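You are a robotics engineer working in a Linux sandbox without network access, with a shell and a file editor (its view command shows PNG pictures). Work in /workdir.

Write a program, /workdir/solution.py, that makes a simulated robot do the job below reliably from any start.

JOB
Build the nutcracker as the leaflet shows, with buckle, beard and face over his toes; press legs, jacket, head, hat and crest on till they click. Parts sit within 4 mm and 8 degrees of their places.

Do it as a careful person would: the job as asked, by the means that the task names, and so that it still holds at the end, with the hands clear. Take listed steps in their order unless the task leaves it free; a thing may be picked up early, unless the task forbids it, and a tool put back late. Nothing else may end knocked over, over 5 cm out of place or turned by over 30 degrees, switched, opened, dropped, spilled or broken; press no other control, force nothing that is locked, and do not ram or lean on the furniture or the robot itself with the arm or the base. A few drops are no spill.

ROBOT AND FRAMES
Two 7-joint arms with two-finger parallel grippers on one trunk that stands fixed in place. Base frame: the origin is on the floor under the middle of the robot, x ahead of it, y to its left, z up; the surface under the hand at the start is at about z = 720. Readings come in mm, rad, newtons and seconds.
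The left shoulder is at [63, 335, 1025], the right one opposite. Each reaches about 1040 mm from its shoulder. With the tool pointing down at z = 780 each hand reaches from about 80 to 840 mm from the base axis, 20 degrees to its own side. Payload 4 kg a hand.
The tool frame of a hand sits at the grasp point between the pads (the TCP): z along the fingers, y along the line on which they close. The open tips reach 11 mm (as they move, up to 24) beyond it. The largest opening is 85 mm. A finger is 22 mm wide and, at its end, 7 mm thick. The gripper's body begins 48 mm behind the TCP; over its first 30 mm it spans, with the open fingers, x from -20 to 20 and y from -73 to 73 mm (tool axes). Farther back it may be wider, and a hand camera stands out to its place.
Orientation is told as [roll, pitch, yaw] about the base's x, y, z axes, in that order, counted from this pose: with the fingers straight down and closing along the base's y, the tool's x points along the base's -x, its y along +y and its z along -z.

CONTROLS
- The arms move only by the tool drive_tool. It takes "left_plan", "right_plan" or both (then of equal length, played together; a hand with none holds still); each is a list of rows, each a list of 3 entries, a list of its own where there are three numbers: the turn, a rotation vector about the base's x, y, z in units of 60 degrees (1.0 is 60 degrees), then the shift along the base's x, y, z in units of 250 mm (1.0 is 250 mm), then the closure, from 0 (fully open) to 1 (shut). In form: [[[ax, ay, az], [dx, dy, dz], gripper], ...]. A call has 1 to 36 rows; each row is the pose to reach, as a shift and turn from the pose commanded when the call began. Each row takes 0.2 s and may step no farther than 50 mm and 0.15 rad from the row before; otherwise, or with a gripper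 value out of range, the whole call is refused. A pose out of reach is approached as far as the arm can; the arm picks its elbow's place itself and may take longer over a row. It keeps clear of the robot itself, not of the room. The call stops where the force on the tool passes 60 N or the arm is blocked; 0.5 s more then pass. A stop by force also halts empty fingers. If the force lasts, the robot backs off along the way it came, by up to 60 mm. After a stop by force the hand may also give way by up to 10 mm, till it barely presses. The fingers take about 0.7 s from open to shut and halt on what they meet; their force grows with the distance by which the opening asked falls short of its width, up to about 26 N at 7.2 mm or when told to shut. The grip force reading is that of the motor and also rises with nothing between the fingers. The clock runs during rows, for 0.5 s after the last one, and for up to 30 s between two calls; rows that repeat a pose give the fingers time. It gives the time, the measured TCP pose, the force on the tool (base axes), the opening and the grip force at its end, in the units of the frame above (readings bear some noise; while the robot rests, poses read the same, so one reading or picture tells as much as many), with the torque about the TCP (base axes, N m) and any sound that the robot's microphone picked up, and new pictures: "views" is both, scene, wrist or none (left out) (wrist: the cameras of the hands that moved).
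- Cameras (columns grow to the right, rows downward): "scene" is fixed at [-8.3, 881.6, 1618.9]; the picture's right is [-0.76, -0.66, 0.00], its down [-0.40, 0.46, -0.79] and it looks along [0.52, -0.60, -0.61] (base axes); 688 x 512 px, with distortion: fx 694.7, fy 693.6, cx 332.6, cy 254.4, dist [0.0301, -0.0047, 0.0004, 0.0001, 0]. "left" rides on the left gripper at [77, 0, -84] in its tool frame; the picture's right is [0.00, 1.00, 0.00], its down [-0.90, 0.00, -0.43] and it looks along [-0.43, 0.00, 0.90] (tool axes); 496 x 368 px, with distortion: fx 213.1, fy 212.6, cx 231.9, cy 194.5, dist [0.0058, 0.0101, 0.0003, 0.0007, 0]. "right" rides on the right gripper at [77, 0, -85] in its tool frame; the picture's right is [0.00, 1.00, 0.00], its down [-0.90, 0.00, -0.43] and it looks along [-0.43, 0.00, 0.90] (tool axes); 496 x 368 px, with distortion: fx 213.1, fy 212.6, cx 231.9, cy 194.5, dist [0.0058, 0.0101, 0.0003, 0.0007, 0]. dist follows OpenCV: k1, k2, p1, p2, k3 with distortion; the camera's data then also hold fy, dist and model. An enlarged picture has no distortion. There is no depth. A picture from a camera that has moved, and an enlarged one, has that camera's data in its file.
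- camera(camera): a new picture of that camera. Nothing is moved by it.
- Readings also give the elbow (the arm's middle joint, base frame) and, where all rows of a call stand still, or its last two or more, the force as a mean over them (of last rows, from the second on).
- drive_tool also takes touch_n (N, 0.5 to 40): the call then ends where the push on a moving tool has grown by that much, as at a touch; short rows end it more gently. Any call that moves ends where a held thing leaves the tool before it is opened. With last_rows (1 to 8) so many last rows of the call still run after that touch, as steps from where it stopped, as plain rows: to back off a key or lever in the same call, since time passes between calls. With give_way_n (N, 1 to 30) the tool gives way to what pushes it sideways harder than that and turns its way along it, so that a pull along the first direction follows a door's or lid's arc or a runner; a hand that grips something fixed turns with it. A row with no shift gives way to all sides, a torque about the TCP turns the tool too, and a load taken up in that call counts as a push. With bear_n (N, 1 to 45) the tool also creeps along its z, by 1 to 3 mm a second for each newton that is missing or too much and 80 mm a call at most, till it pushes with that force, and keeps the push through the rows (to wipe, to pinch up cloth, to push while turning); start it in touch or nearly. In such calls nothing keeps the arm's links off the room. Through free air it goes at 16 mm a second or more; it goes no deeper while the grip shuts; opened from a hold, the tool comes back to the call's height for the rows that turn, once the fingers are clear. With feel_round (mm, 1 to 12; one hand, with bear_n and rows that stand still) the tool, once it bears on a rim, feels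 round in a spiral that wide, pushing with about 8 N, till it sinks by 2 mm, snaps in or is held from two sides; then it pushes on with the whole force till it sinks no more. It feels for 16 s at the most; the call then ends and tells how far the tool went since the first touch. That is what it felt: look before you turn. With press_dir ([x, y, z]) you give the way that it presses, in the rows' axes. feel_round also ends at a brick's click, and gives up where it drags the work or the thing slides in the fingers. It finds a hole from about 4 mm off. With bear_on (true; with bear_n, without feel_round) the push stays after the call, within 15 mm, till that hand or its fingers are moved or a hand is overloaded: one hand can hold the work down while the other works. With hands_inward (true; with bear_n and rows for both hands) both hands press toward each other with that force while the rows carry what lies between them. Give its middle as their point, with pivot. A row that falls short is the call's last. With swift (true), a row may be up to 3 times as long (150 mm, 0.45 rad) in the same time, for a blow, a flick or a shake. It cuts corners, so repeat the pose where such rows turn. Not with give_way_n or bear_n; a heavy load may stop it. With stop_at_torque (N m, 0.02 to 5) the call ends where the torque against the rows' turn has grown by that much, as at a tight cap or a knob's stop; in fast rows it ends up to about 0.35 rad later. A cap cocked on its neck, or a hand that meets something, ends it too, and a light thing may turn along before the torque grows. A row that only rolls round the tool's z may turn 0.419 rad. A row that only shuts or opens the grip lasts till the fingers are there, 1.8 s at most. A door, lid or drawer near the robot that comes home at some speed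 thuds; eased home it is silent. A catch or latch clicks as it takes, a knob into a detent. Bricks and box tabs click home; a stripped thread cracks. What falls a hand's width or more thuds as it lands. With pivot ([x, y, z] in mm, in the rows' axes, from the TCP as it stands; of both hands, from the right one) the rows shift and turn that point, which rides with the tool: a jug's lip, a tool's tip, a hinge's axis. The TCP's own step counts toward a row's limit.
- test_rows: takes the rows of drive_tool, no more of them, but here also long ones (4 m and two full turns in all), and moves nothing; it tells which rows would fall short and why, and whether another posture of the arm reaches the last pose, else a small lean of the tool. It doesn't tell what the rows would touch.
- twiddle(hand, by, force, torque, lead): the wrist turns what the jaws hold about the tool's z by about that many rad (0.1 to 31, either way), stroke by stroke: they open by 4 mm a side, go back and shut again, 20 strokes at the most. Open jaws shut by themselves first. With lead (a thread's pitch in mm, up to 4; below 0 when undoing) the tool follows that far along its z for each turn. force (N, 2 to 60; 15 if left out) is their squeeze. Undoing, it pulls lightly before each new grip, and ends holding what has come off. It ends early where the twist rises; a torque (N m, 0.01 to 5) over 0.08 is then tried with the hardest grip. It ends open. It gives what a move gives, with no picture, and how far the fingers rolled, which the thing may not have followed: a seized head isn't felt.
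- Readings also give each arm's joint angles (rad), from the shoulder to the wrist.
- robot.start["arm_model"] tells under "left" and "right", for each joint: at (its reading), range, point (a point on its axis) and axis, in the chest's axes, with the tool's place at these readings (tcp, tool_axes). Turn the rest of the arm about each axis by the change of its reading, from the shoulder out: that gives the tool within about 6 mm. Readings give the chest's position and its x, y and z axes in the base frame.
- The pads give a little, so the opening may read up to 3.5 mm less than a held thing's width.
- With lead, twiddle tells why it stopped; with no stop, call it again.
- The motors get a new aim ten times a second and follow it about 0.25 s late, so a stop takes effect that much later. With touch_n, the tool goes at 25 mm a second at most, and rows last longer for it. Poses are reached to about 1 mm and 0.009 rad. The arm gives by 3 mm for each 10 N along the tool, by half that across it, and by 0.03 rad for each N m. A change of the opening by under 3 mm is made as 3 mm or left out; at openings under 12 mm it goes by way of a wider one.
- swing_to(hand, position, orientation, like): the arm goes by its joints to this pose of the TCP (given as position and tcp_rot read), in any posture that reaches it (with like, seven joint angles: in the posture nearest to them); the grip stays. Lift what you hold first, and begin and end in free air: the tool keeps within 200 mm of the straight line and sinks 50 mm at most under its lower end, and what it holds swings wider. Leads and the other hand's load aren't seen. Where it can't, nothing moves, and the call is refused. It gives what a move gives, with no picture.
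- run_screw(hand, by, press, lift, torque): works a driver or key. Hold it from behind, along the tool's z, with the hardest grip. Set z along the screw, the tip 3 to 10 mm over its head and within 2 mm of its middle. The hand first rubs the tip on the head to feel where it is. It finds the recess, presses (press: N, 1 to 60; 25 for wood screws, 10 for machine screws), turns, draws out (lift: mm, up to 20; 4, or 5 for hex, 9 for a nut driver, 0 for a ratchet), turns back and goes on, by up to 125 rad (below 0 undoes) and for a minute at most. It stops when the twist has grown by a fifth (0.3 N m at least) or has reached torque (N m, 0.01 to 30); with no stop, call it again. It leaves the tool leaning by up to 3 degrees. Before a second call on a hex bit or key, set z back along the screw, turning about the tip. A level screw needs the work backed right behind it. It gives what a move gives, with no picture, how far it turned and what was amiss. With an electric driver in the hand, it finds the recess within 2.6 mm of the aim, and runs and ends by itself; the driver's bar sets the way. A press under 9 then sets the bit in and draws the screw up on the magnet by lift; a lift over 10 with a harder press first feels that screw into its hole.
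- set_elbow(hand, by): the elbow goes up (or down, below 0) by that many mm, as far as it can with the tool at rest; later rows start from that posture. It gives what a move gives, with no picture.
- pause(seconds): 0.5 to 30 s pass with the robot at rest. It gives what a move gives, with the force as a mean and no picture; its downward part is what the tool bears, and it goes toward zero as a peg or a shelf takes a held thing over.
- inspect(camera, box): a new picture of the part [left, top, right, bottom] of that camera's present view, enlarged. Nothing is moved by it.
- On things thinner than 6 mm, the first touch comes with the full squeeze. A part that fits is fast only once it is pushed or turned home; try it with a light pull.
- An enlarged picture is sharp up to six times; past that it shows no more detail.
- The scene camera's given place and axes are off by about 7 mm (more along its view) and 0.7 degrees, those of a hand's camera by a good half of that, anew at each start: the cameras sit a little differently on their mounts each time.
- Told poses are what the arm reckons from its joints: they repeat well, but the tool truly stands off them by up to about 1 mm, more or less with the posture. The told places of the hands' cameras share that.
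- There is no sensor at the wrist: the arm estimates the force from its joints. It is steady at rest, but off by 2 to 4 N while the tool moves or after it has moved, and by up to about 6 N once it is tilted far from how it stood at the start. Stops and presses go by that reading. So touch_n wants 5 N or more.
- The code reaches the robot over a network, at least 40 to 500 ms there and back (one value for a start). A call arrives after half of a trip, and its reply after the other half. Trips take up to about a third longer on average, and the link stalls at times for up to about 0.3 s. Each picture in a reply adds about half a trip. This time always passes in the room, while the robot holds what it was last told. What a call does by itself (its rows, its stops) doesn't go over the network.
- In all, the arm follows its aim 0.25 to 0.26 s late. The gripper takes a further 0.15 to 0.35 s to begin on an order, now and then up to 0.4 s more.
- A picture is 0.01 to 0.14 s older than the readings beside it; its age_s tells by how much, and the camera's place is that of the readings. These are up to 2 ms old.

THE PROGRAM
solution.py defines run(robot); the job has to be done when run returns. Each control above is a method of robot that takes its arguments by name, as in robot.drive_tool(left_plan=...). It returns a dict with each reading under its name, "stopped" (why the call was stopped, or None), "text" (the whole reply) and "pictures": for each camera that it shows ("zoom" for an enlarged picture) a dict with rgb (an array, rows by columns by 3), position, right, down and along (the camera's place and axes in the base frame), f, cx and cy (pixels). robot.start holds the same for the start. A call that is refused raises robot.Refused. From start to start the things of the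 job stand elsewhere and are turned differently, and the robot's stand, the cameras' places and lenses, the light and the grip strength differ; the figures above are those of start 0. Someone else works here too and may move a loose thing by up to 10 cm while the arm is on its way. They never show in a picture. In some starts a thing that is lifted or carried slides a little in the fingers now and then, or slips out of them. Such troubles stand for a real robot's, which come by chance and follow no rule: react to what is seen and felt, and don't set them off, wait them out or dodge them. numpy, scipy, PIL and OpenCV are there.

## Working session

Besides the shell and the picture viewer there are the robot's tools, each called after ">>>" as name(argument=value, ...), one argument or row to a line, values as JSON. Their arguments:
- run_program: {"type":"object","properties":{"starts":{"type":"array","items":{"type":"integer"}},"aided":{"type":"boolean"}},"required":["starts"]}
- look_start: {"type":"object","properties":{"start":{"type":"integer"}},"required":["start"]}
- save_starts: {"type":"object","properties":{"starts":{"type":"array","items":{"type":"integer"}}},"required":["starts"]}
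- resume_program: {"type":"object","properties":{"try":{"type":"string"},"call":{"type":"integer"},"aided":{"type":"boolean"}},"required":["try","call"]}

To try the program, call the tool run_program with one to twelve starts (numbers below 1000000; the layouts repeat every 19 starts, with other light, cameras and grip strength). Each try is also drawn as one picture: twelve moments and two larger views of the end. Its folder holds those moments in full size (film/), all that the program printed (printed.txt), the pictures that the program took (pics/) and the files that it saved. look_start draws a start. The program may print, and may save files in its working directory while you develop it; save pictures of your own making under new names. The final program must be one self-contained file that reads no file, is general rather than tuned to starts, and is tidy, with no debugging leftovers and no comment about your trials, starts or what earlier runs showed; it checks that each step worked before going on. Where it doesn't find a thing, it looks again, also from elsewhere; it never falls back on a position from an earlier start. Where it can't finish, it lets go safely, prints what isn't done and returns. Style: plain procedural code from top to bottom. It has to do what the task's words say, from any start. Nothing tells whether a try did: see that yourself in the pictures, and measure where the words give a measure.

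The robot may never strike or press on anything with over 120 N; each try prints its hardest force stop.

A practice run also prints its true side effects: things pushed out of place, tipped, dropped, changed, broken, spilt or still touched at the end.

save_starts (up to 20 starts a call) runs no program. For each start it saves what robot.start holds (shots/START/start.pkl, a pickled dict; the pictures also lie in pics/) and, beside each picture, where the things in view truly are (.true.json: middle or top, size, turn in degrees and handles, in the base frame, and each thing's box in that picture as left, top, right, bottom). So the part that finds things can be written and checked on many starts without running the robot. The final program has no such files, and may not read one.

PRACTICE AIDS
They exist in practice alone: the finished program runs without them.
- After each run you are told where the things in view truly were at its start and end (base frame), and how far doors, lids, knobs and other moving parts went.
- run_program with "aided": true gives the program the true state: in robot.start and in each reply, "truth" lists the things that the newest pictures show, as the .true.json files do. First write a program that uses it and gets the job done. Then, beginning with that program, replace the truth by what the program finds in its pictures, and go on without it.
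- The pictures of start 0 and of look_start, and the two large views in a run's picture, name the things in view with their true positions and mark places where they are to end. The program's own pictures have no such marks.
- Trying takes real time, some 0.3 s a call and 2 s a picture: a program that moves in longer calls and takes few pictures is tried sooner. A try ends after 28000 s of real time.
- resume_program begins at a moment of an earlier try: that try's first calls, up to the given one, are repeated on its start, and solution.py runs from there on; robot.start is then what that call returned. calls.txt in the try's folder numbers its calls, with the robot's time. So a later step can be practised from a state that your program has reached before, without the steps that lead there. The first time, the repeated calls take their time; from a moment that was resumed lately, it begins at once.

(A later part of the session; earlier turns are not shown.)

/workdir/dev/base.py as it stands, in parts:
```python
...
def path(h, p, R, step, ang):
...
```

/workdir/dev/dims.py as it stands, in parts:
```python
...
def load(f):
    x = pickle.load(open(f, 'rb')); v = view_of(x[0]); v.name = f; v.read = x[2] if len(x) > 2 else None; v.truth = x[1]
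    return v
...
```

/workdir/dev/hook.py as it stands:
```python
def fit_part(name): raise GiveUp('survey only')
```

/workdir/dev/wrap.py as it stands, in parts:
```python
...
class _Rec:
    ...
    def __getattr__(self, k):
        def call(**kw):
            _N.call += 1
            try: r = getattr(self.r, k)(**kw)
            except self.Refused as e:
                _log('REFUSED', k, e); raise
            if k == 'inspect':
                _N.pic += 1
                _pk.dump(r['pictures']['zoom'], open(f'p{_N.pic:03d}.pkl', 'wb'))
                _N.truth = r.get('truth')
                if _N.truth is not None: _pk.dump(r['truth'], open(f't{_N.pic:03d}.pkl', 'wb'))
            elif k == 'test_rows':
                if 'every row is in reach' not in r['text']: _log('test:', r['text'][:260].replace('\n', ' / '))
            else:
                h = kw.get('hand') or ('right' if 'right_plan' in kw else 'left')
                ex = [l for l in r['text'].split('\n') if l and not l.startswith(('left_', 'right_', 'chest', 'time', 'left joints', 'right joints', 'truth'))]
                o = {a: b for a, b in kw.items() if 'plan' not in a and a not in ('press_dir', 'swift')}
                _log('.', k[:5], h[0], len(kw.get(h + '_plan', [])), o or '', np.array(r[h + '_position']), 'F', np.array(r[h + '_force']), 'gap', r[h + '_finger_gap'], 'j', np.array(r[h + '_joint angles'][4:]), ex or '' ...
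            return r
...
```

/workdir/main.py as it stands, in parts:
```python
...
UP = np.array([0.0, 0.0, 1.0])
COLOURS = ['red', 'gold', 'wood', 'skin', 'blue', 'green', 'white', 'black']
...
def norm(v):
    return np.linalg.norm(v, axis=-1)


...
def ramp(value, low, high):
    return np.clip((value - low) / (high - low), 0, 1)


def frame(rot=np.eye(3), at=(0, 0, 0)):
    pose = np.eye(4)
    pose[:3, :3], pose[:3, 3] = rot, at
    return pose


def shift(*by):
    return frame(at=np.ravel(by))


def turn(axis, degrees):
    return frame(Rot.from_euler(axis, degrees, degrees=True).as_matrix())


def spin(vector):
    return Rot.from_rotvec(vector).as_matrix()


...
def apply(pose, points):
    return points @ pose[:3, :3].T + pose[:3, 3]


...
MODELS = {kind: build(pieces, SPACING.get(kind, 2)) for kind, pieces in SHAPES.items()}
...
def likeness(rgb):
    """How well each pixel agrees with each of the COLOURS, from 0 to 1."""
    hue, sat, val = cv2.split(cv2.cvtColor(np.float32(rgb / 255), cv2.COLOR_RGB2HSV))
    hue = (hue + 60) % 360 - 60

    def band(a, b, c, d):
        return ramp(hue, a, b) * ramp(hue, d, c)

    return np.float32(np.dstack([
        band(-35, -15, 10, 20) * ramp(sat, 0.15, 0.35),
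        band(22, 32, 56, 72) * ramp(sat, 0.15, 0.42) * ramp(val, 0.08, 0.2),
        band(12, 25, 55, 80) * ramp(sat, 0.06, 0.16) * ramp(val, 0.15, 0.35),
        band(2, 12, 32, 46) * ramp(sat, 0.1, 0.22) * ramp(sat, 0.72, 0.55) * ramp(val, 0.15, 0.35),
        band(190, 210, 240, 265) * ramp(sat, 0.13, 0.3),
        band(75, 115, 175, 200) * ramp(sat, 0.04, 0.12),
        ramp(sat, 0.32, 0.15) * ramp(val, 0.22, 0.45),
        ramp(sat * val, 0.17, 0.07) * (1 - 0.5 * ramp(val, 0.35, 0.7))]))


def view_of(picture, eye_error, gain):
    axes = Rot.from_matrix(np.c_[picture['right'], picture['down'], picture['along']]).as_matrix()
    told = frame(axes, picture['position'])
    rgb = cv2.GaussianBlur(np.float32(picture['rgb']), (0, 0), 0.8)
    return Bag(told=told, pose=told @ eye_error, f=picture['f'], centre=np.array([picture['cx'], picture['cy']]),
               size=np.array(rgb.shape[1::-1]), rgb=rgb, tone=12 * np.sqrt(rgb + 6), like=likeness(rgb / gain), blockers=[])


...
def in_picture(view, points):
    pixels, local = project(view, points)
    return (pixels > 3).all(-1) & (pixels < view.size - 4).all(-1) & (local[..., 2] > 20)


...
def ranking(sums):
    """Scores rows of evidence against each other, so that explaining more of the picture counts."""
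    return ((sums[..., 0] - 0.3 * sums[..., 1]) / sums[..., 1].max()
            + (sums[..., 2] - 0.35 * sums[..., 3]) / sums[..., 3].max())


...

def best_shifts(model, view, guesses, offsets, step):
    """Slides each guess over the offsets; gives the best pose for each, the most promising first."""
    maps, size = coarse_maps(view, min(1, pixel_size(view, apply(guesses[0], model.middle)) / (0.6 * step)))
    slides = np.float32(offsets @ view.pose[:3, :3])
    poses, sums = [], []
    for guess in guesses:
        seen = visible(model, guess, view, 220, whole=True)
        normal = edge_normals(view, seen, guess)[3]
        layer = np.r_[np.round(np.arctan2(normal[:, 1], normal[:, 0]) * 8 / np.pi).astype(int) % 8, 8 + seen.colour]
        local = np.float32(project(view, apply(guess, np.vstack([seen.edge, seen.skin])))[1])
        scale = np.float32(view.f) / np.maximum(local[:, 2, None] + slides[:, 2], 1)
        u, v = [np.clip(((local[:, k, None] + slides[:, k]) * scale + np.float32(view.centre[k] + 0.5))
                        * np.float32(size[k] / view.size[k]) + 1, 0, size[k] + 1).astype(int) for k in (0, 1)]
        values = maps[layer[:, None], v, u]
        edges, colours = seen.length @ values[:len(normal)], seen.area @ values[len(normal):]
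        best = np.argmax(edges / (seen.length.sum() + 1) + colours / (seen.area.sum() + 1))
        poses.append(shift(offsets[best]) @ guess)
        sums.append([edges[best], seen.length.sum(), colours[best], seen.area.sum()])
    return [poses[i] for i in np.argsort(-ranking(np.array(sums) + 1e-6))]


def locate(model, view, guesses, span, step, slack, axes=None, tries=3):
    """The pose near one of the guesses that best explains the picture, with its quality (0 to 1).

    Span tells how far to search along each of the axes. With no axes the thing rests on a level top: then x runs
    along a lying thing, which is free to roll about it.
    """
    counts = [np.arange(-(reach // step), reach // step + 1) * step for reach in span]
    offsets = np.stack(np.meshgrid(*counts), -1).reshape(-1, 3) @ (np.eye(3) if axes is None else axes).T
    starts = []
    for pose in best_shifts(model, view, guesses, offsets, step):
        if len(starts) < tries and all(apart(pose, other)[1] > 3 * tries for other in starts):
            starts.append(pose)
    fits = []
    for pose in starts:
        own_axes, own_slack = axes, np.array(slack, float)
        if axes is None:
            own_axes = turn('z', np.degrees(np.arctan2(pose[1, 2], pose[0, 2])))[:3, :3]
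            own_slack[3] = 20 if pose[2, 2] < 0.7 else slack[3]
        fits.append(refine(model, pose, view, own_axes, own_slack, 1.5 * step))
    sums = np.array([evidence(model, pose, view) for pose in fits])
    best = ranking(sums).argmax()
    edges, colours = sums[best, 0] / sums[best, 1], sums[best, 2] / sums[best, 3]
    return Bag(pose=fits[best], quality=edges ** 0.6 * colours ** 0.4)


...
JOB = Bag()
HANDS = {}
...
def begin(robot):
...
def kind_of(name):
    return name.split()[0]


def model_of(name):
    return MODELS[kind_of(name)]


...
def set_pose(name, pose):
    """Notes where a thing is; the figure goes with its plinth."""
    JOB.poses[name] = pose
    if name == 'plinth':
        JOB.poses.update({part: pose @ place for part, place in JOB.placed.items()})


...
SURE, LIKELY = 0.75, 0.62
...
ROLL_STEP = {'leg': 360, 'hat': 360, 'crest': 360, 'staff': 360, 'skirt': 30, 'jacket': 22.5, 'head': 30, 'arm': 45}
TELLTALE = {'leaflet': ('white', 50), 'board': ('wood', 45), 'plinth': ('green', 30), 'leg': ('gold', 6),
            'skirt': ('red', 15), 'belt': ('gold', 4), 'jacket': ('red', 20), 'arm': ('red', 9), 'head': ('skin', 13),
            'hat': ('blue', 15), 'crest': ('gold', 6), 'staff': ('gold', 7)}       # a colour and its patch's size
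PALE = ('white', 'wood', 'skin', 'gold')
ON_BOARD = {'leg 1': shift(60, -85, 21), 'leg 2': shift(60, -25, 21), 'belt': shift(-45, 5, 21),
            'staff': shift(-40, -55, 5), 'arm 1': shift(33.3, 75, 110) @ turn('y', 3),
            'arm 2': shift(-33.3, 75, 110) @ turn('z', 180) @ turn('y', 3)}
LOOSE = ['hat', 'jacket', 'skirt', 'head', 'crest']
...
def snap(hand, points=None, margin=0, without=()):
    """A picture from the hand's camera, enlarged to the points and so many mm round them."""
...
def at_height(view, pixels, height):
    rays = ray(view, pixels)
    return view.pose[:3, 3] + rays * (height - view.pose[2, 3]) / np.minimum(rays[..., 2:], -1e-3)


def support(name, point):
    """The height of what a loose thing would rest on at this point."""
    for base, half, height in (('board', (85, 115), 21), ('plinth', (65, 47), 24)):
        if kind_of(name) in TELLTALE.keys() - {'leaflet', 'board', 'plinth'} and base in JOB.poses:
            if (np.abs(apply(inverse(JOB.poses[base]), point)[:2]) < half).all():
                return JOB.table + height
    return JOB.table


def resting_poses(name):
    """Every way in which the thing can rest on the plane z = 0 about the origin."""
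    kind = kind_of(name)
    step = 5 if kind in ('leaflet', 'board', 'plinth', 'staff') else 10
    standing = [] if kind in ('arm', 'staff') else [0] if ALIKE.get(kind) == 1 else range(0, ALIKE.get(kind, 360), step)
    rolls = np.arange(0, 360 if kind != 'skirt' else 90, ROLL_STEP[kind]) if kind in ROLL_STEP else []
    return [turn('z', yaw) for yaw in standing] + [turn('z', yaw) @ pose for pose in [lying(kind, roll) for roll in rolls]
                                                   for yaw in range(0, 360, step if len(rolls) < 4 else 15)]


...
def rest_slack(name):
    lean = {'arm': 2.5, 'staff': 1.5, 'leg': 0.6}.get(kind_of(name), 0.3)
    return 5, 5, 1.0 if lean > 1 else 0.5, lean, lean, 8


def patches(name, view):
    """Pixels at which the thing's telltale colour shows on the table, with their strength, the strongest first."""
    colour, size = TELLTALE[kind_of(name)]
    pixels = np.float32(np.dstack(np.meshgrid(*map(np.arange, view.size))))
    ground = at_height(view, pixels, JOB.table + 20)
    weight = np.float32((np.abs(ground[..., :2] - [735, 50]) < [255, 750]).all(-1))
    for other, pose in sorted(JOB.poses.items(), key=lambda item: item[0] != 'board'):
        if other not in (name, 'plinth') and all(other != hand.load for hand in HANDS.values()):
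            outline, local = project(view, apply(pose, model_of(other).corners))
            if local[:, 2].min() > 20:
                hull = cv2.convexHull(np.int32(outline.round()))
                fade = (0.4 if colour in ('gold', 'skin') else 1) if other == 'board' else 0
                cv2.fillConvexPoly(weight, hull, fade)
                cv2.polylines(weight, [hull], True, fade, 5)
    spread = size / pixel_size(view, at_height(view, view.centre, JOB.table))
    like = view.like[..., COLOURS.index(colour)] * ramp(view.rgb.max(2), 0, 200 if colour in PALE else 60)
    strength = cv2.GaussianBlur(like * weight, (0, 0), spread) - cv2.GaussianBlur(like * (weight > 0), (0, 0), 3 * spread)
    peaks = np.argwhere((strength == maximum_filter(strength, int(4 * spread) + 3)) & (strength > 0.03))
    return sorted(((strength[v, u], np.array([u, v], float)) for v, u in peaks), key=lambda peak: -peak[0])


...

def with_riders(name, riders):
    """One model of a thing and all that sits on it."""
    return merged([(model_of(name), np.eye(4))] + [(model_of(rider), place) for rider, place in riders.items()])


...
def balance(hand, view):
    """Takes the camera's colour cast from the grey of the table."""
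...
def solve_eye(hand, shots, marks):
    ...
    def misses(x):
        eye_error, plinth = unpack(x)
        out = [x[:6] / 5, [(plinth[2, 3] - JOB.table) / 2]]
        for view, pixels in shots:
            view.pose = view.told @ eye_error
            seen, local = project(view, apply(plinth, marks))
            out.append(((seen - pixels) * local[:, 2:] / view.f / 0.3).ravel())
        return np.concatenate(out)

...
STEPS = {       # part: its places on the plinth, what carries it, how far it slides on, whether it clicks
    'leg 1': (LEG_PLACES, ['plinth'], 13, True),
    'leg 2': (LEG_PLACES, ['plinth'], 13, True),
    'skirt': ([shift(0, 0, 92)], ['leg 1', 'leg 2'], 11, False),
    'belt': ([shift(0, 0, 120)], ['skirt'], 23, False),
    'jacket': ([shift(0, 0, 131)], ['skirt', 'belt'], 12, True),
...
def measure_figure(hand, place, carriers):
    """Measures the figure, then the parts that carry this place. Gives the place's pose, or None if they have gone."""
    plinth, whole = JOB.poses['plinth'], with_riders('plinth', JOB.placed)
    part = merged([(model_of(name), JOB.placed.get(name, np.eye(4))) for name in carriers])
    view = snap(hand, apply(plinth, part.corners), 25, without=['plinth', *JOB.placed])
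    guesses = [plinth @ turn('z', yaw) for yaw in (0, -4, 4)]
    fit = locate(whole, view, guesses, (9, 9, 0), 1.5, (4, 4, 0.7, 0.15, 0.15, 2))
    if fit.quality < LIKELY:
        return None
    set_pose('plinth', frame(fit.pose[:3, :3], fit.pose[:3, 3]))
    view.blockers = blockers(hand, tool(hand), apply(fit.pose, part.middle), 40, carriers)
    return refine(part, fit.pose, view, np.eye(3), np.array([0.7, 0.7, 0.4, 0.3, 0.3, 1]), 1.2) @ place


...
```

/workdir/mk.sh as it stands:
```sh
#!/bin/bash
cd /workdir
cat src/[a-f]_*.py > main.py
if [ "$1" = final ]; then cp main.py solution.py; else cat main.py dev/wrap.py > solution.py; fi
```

View /tmp/a.png

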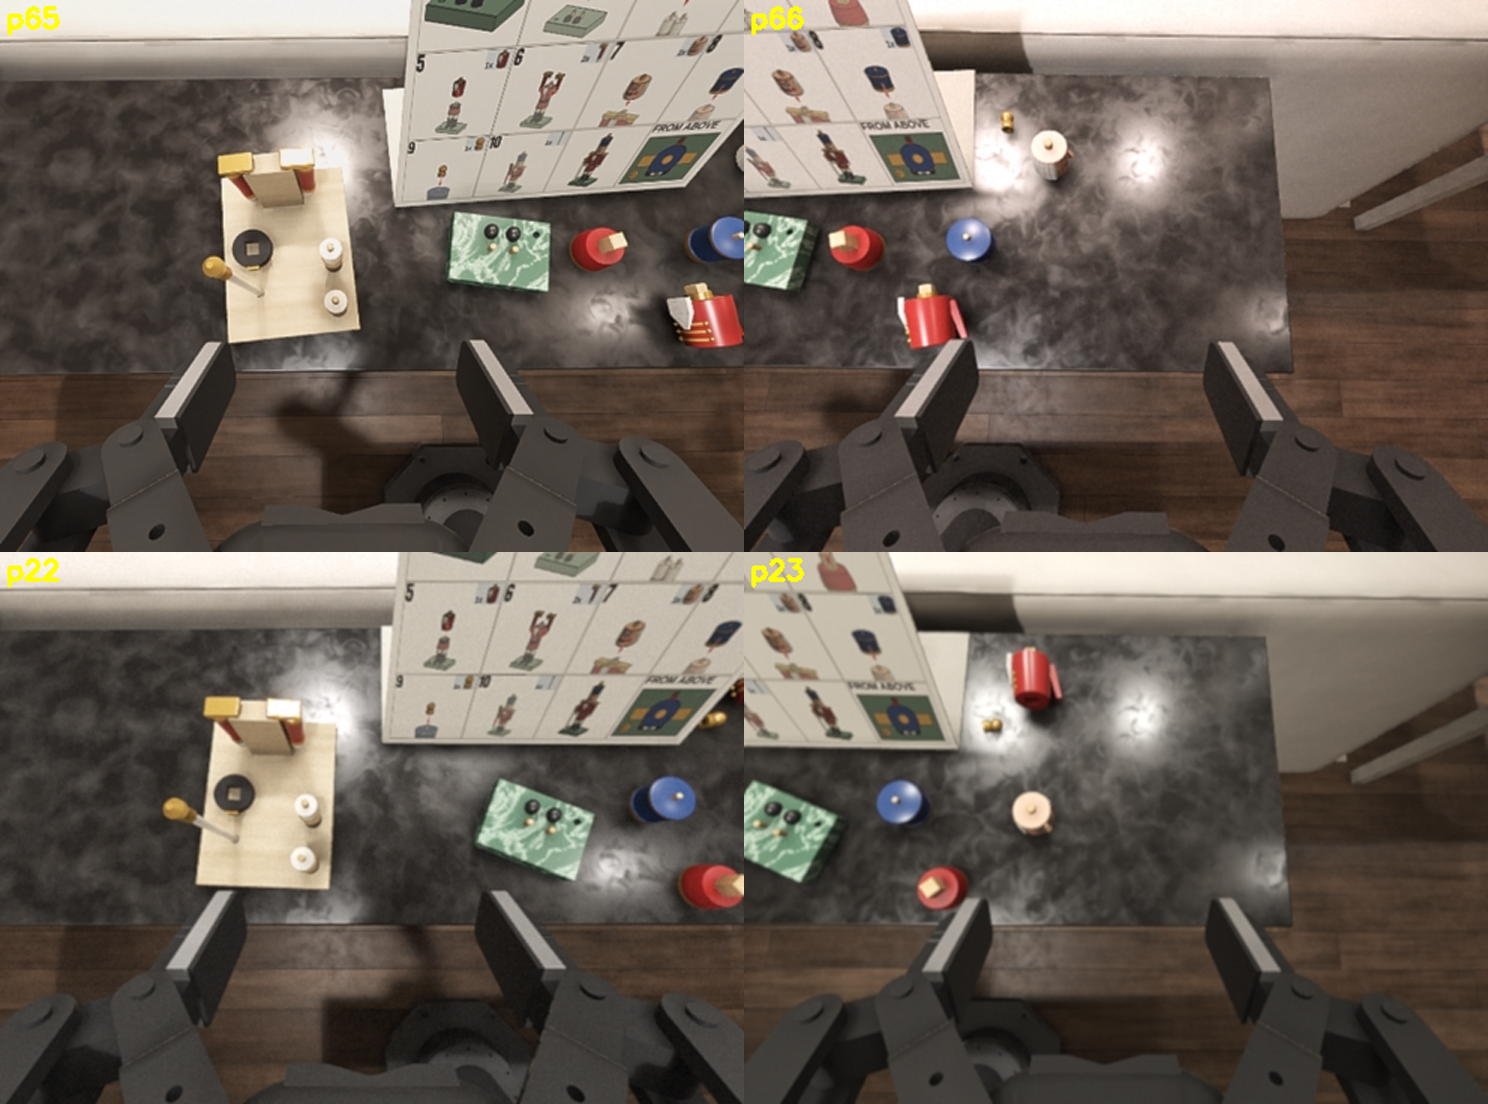

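```bash
cd /workdir && grep 'test:' runs/012_start*/log.txt | cut -c1-230 | awk 'NR%4==1' | head -12; cat > dev/ed.py <<'E'
def sub(p,old,new):
    p='/workdir/'+p; s=open(p).read(); assert s.count(old)==1,(p,s.count(old),old); open(p,'w').write(s.replace(old,new))
def cut(p,a,b,new):
    p='/workdir/'+p; s=open(p).read(); i=s.index(a); j=s.index(b,i) if b else len(s); open(p,'w').write(s[:i]+new+s[j:])
E
python3 - <<'E'
import sys; sys.path.insert(0,'dev')
from ed import *
sub('src/b_vision.py','''def best_shifts(model, view, guesses, offsets, step):
    """Slides each guess over the offsets; gives the best pose for each, the most promising first."""
''','''def best_shifts(model, view, guesses, span, step, axes=None):
    """Slides each guess along the axes; gives its best pose and a rough score for each, the most promising first."""
    counts = [np.arange(-(reach // step), reach // step + 1) * step for reach in span]
    offsets = np.stack(np.meshgrid(*counts), -1).reshape(-1, 3) @ (np.eye(3) if axes is None else axes).T
''')
sub('src/b_vision.py','''    return [poses[i] for i in np.argsort(-ranking(np.array(sums) + 1e-6))]
''','''    sums = np.array(sums) + 1e-6
    return [(poses[i], sums[i, 0] / sums[i, 1] + sums[i, 2] / sums[i, 3]) for i in np.argsort(-ranking(sums))]
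''')
sub('src/b_vision.py','''    counts = [np.arange(-(reach // step), reach // step + 1) * step for reach in span]
    offsets = np.stack(np.meshgrid(*counts), -1).reshape(-1, 3) @ (np.eye(3) if axes is None else axes).T
    starts = []
    for pose in best_shifts(model, view, guesses, offsets, step):
''','''    starts = []
    for pose, _ in best_shifts(model, view, guesses, span, step, axes):
''')
sub('src/b_vision.py',"band(2, 12, 32, 46) * ramp(sat, 0.1, 0.22) * ramp(sat, 0.72, 0.55) * ramp(val, 0.15, 0.35),",
 "band(2, 12, 40, 60) * ramp(sat + 0.1 * ramp(val, 0.7, 0.95), 0.12, 0.22) * ramp(sat, 0.72, 0.55) * ramp(val, 0.2, 0.5),")
sub('src/a_shapes.py','''def spin(vector):''','''def levelled(pose):
    return shift(pose[:3, 3]) @ turn('z', np.degrees(np.arctan2(pose[1, 0], pose[0, 0])))


def spin(vector):''')
cut('src/d_look.py','TELLTALE = {','ON_BOARD = {','''TELLTALE = {'plinth': ('green', 30), 'leg': ('gold', 6), 'skirt': ('red', 15), 'belt': ('gold', 4), 'jacket': ('red', 20),
            'arm': ('red', 9), 'head': ('skin', 13), 'hat': ('blue', 15), 'crest': ('gold', 6),
            'staff': ('gold', 7)}       # a colour and the size of its patch
''')
sub('src/d_look.py',"kind_of(name) in TELLTALE.keys() - {'leaflet', 'board', 'plinth'} and base","name in STEPS and base")
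sub('src/d_look.py','''    step = 5 if kind in''','''    if kind == 'leaflet':
        return [turn('z', yaw) for yaw in range(-130, -49, 4)]
    step = 5 if kind in''')
sub('src/d_look.py',"('leaflet', 'board', 'plinth', 'staff') else 10","('board', 'plinth', 'staff') else 10")
sub('src/d_look.py',"return 5, 5, 1.0 if lean > 1 else 0.5, lean, lean, 8","return 5, 5, 1.0 if lean > 1 else 0.3, lean, lean, 8")
cut('src/d_look.py',"    like = view.like[..., COLOURS.index(colour)] * ramp","def with_riders",'''    like = view.like[..., COLOURS.index(colour)] * (ramp(view.rgb.max(2), 70, 170) if colour in ('gold', 'skin') else 1)
    strength = cv2.GaussianBlur(like * weight, (0, 0), spread) - cv2.GaussianBlur(like * (weight > 0), (0, 0), 3 * spread)
    peaks = np.argwhere((strength == maximum_filter(strength, int(4 * spread) + 3)) & (strength > 0.03))
    return np.float64(sorted(peaks, key=lambda peak: -strength[tuple(peak)])).reshape(-1, 2)[:6, ::-1]


def leads(name, model, view):
    """The poses of the thing that best agree with a wide picture, each with its rough score."""
    rests = resting_poses(name)
    if kind_of(name) not in TELLTALE:
        spots = np.array([[750, y, JOB.table] for y in range(-600, 601, 200)])
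        return [best_shifts(model, view, [shift(spot) @ pose for pose in rests], (200, 110, 0), 10)[0]
                for spot in spots[in_picture(view, spots)]]
    colour, size = TELLTALE[kind_of(name)]
    rests = rests[::1 + len(rests) // 150]
    marks = [apply(pose, model_of(name).skin[model_of(name).colour == COLOURS.index(colour)].mean(0)) for pose in rests]
    found = []
    for pixel in patches(name, view):
        floor = support(name, at_height(view, pixel, JOB.table + 30))
        guesses = [shift(at_height(view, pixel, floor + mark[2]) - mark) @ pose for pose, mark in zip(rests, marks)]
        found.append(best_shifts(model, view, guesses, (10 + size, 10 + size, 0), 2 + size / 10)[0])
    return found


def find(name, overviews):
    """Looks closely at the best leads in these (hand, picture) pairs. Tells whether the thing is there."""
    riders = {'plinth': JOB.placed, 'board': ON_BOARD}.get(name, {})
    model, rests = with_riders(name, riders), resting_poses(name)
    ranked = sorted(((score, pose, hand) for hand, view in overviews for pose, score in leads(name, model, view)),
                    key=lambda lead: -lead[0])
    best, size = Bag(quality=0), model_of(name).radius
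    for score, pose, hand in ranked[:4]:
        if best.quality > SURE and score < 0.9 * ranked[0][0]:
            break
        view = snap(hand, apply(pose, model.corners), 15 + size / 5, without=[name, *riders])
        hub = model_of(name).middle * UP
        under = shift(*apply(pose, hub)[:2], support(name, apply(pose, hub)))
        guesses = [pose] + [under @ rest for rest in rests if size < 100]
        fit = locate(model, view, guesses, (8 + size / 10, 8 + size / 10, 0), 1 + size / 40,
                     rest_slack(name) if size < 100 else (10, 10, 2, 0.3, 0.3, 8), tries=6)
        best = max(best, fit, key=lambda option: option.quality)
    if best.quality > LIKELY:
        set_pose(name, best.pose)
    return best.quality > LIKELY


''')
sub('src/d_look.py','''"""Pixels at which the thing's telltale colour shows on the table, with their strength, the strongest first."""''','''"""Pixels at which the thing's telltale colour stands out on the table, the strongest first."""''')
sub('src/d_look.py',"[(plinth[2, 3] - JOB.table) / 2]]","[plinth[2, 3] - JOB.table]]")
sub('src/c_arm.py','''    JOB.poses[name] = pose
    if name == 'plinth':
        JOB.poses.update({part: pose @ place for part, place in JOB.placed.items()})''','''    JOB.poses[name] = pose if name in STEPS else levelled(pose)
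    if name == 'plinth':
        JOB.poses.update({part: JOB.poses[name] @ place for part, place in JOB.placed.items()})''')
sub('src/f_steps.py',"set_pose('plinth', frame(fit.pose[:3, :3], fit.pose[:3, 3]))","set_pose('plinth', fit.pose)")
E
./mk.sh
cat > dev/t_leads.py <<'E'
import pickle,numpy as np,sys,glob,time,re
sys.path.insert(0,'/workdir'); sys.path.insert(0,'/workdir/dev')
from main import *
from truth import true_things, kind_of as tk
np.set_printoptions(precision=2,suppress=True)
for run in sys.argv[1:]:
    s=int(run.split('start')[1])%19
    begin(Bag(start=pickle.load(open(f'/workdir/shots/{s}/start.pkl','rb'))))
    wide=[f for f in sorted(glob.glob(run+'/p*.pkl')) if pickle.load(open(f,'rb'))['f']<230][:2]
    views=[]
    for f,h in zip(wide,HANDS.values()):
        v=view_of(pickle.load(open(f,'rb')),np.eye(4),h.gain); balance(h,v); views.append(v)
    T={}
    for f in wide:
        for t in pickle.load(open(f[:-8]+'t'+f[-7:],'rb')): T[tk(t['name'])]=t
    for name in ['leaflet','board','plinth',*LOOSE]:
        t0=time.time(); m=with_riders(name,ON_BOARD if name=='board' else {})
        L=sorted([l for v in views for l in leads(name,m,v)],key=lambda l:-l[1])
        c=T.get(name,{}).get('centre',[0,0,0])
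        print(run[-8:],name,f'{time.time()-t0:.1f}s',[(round(float(sc),2),int(norm((apply(p,MODELS[name].middle)-c)[:2]))) for p,sc in L[:5]])
        set_pose(name,L[0][0])
        if name=='board': JOB.poses.update({part: JOB.poses['board'] @ place for part, place in ON_BOARD.items()})
E
python3 dev/t_leads.py runs/012_start*
```

```text
runs/012_start4/log.txt:[67 t87 c19]   test: left hand would fall short: row 8, 9, 10 (row 8: joint 1 at its end (1 is at the shoulder); short by 4.0 mm and 0.07 rad; another posture of the arm reaches the last pose)
runs/012_start4/log.txt:[71 t87 c19]   test: left hand would fall short: row 8, 9, 10 (row 8: joint 1 at its end (1 is at the shoulder); short by 4.0 mm and 0.07 rad; another posture of the arm reaches the last pose)
runs/012_start4/log.txt:[75 t87 c19]   test: left hand would fall short: row 22, 23 (row 22: joint 1 at its end (1 is at the shoulder); short by 3.0 mm and 0.087 rad; another posture of the arm reaches the last pose)
runs/012_start4/log.txt:[79 t87 c19]   test: left hand would fall short: row 22, 23 (row 22: joint 1 at its end (1 is at the shoulder); short by 3.0 mm and 0.087 rad; another posture of the arm reaches the last pose)
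runs/012_start4/log.txt:[83 t87 c20]   test: left hand would fall short: row 6, 7 (row 6: joint 1 at its end (1 is at the shoulder); short by 6.0 mm and 0.105 rad; another posture of the arm reaches the last pose)
runs/012_start4/log.txt:[87 t87 c20]   test: left hand would fall short: row 6, 7 (row 6: joint 1 at its end (1 is at the shoulder); short by 6.0 mm and 0.105 rad; another posture of the arm reaches the last pose)
2_start1 leaflet 1.0s [(1.32, 895), (1.25, 869), (1.19, 875), (1.13, 745), (1.09, 879)]
2_start1 board 6.1s [(1.29, 7), (0.95, 715), (0.91, 142), (0.9, 500), (0.9, 441)]
2_start1 plinth 0.9s [(1.74, 1), (1.06, 8), (0.8, 284)]
2_start1 hat 0.4s [(1.69, 6), (1.62, 4), (0.76, 208)]
2_start1 jacket 1.8s [(1.37, 8), (1.05, 283), (1.04, 316), (0.88, 60), (0.8, 401)]
2_start1 skirt 1.3s [(1.68, 6), (1.61, 5), (0.74, 248), (0.53, 328), (0.38, 312)]
2_start1 head 2.1s [(1.76, 0), (1.34, 216), (1.18, 538), (1.13, 580), (1.1, 285)]
2_start1 crest 0.5s [(1.42, 727), (1.39, 11), (1.24, 2), (0.99, 57), (0.79, 342)]
_start10 leaflet 0.9s [(1.35, 916), (1.27, 879), (1.19, 892), (1.12, 754), (1.12, 836)]
_start10 board 6.5s [(1.33, 5), (0.91, 143), (0.9, 80), (0.89, 716), (0.87, 525)]
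_start10 plinth 0.9s [(1.74, 7), (1.53, 9), (0.79, 269)]
_start10 hat 0.4s [(1.63, 10), (1.54, 5), (0.78, 122)]
_start10 jacket 1.7s [(1.55, 6), (1.17, 314), (0.99, 328), (0.89, 79), (0.78, 407)]
_start10 skirt 0.8s [(1.7, 4), (1.61, 9), (0.39, 491)]
_start10 head 2.6s [(1.42, 5), (1.31, 159), (1.16, 465), (1.14, 510), (1.05, 172)]
_start10 crest 0.5s [(1.55, 5), (1.08, 5), (1.02, 29), (0.82, 336), (0.69, 397)]
2_start3 leaflet 0.9s [(1.4, 835), (1.21, 710), (1.21, 837), (1.14, 837), (1.12, 842)]
2_start3 board 6.2s [(1.24, 5), (1.1, 9), (0.94, 617), (0.91, 418), (0.91, 428)]
2_start3 plinth 1.2s [(1.71, 2), (1.68, 8), (0.87, 236), (0.72, 251)]
2_start3 hat 0.4s [(1.44, 4), (0.72, 174), (0.71, 128)]
2_start3 jacket 1.7s [(1.57, 8), (1.14, 105), (1.06, 144), (0.77, 440), (0.72, 11)]
2_start3 skirt 0.9s [(1.67, 7), (1.63, 7), (0.35, 306)]
2_start3 head 1.3s [(1.7, 4), (1.13, 162), (1.11, 236), (0.64, 372), (0.62, 105)]
2_start3 crest 0.5s [(1.58, 8), (1.2, 221), (1.2, 183), (0.92, 190), (0.75, 200)]
2_start4 leaflet 0.9s [(1.33, 148), (1.28, 6), (1.18, 144), (1.13, 438), (1.11, 16)]
2_start4 board 6.2s [(1.21, 3), (0.91, 445), (0.89, 315), (0.89, 368), (0.88, 622)]
2_start4 plinth 1.1s [(1.7, 6), (1.37, 10), (0.93, 262), (0.79, 296)]
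2_start4 hat 0.4s [(1.48, 8), (1.48, 6), (0.77, 131)]
2_start4 jacket 1.7s [(1.42, 8), (1.18, 8), (1.03, 171), (1.0, 129), (0.77, 486)]
2_start4 skirt 1.4s [(1.66, 6), (1.58, 6), (1.12, 165), (0.61, 300), (0.52, 321)]
2_start4 head 2.3s [(1.44, 652), (1.38, 3), (1.21, 674), (1.18, 473), (1.05, 121)]
2_start4 crest 0.3s [(1.55, 746), (0.92, 70), (0.66, 410), (0.6, 64)]
```

```bash
cd /workdir && python3 - <<'E'
import pickle,numpy as np
st=pickle.load(open('shots/4/start.pkl','rb'))
for h in ('left','right'):
    m=st['arm_model'][h]
    print(h,{k:v for k,v in m.items() if k!='joints'})
    for j in m.get('joints',[]): print('  ',j)
E
sed -n '/calibrate left/,+22p' runs/012_start4/log.txt | grep drive | cut -c1-150; sed -i "s/np.array(r\[h + '_joint angles'\]\[4:\])/np.array(r[h + '_joint angles'])/" dev/wrap.py
```

```text
left {'at': [-0.73077, 0.46513, -1.24599, 1.53816, 0.44192, 1.4556, 2.60717], 'range': [[-3.05433, 3.05433], [-2.19911, 2.19911], [-3.05433, 3.05433], [0.03491, 2.53073], [-3.05433, 3.05433], [-2.04204, 2.04204], [-3.05433, 3.05433]], 'point': [[60.0, 330.0, -128.4], [56.4, 334.0, 0.0], [122.4, 401.7, 188.0], [190.0, 459.6, 378.8], [365.7, 349.2, 357.7], [456.2, 295.5, 345.7], [456.2, 295.2, 178.2]], 'axis': [[0.0, 0.0, -1.0], [-0.6674, 0.7447, 0.0], [0.334, 0.2994, 0.8938], [0.4177, 0.803, -0.4251], [0.8554, -0.5053, -0.1139], [0.5086, 0.861, -0.0003], [0.0007, -0.0007, -1.0]], 'slides': [False, False, False, False, False, False, False], 'tcp': [456.3, 295.1, 36.2], 'tool_axes': [[-1.0, -0.001, -0.0007], [-0.001, 1.0, -0.0008], [0.0007, -0.0007, -1.0]]}
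right {'at': [0.19844, 0.64664, -0.55083, 1.18455, 0.32585, 1.39452, 2.42583], 'range': [[-3.05433, 3.05433], [-2.19911, 2.19911], [-3.05433, 3.05433], [0.03491, 2.53073], [-3.05433, 3.05433], [-2.04204, 2.04204], [-3.05433, 3.05433]], 'point': [[60.0, -330.0, -128.4], [61.1, -335.3, 0.0], [186.6, -316.5, 167.9], [307.2, -286.7, 337.8], [458.7, -147.7, 303.3], [537.5, -79.3, 284.8], [537.4, -79.1, 117.3]], 'axis': [[0.0, 0.0, 1.0], [-0.1971, 0.9804, 0.0], [-0.5908, -0.1188, -0.7981], [-0.5774, 0.7531, 0.3154], [-0.7445, -0.6442, 0.175], [-0.6543, 0.7562, 0.0002], [-0.0001, -0.0004, 1.0]], 'slides': [False, False, False, False, False, False, False], 'tcp': [537.4, -79.0, -24.7], 'tool_axes': [[-1.0, 0.0026, -0.0001], [0.0026, 1.0, 0.0004], [0.0001, 0.0004, -1.0]]}
[59 t74 c18]     . drive r 12  [ 419.9 -559.8 1050.4] F [-0.2  0.8  1.2] gap 85.1 j [ 0.7  1.2 -0.1] 
[61 t78 c18]   . drive l 9  [633.4 142.4 889.2] F [-2.2  1.2 -3. ] gap 85.1 j [ 0.9  0.8 -1. ] 
[64 t81 c18]   . drive l 9  [656.2 143.6 850.1] F [-2.1  2.5 -1.4] gap 85.1 j [1.5 1.2 1.3] 
[65 t86 c18]   . drive l 3  [658.9 143.7 845.9] F [-2.4  1.4 -0.7] gap 85.1 j [1.5 1.3 1.5] 
```

```bash
cd /workdir && rm dev/hook.py && ./mk.sh && cat > dev/lg.sh <<'E'
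#!/bin/bash
# lg.sh run_start pattern_from pattern_to : compact log
f=$(ls -d /workdir/runs/$(printf %03d ${1%_*})_start${1#*_})/log.txt
sed -n "/$2/,/${3:-ZZZZ}/p" $f | grep -v '= travel True' | sed -E 's/\[ +/[/g; s/ +/ /g; s/ c[0-9]+\]/]/; s/= locate //; s/\. drive /./' | cut -c1-${W:-230}
E
chmod +x dev/lg.sh
```

```text
(no output)
```

>>> run_program(
  starts=[0],
  aided=true,
)

```text
start 0: the program ran to its end; ended at 211 s after 170 calls; force stops 0; side effects: nc leg0 on the floor; picture: runs/013_start0/film.png
truly, at the start (base frame, mm): nutcracker plinth middle [642.0, 133.0, 738.0], turned 151.0 degrees; coat skirt middle [625.0, -17.0, 746.0], turned 1.0 degrees; buckled belt middle [693.0, 403.0, 746.0], turned -97.0 degrees; sleeved arm middle [754.0, 318.0, 795.0], turned -97.0 degrees; sleeved arm middle [762.0, 381.0, 795.0], turned 83.0 degrees; parade staff middle [634.0, 405.0, 810.0], turned -97.0 degrees; booted leg middle [592.0, 309.0, 780.0], turned -97.0 degrees; booted leg middle [652.0, 302.0, 780.0], turned -97.0 degrees; braided jacket middle [641.0, -351.0, 747.0], turned 136.0 degrees; painted head middle [761.0, -334.0, 746.0], turned -55.0 degrees; tall hat middle [676.0, -111.0, 744.0], turned 117.0 degrees; hat crest middle [584.0, -220.0, 729.0], turned -123.0 degrees; nutcracker parts board middle [684.0, 359.0, 775.0], turned -97.0 degrees; nutcracker leaflet middle [860.0, -41.0, 853.0], turned -91.0 degrees
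truly, at the end (base frame, mm): nutcracker plinth middle [642.0, 133.0, 738.0], turned 151.0 degrees; coat skirt middle [625.0, -17.0, 746.0], turned 1.0 degrees; buckled belt middle [693.0, 403.0, 746.0], turned -97.0 degrees; sleeved arm middle [754.0, 318.0, 795.0], turned -97.0 degrees; sleeved arm middle [762.0, 381.0, 795.0], turned 83.0 degrees; parade staff middle [634.0, 405.0, 810.0], turned -97.0 degrees; booted leg middle [314.0, 228.0, 13.0], turned 120.0 degrees; booted leg middle [652.0, 302.0, 780.0], turned -97.0 degrees; braided jacket middle [641.0, -351.0, 747.0], turned 136.0 degrees; painted head middle [761.0, -334.0, 746.0], turned -55.0 degrees; tall hat middle [676.0, -111.0, 744.0], turned 117.0 degrees; hat crest middle [584.0, -220.0, 729.0], turned -123.0 degrees
Stopped: the leg 1 is nowhere to be seen. Not done: leg 1, leg 2, skirt, belt, jacket, arm 1, arm 2, head, hat, crest, staff.
```

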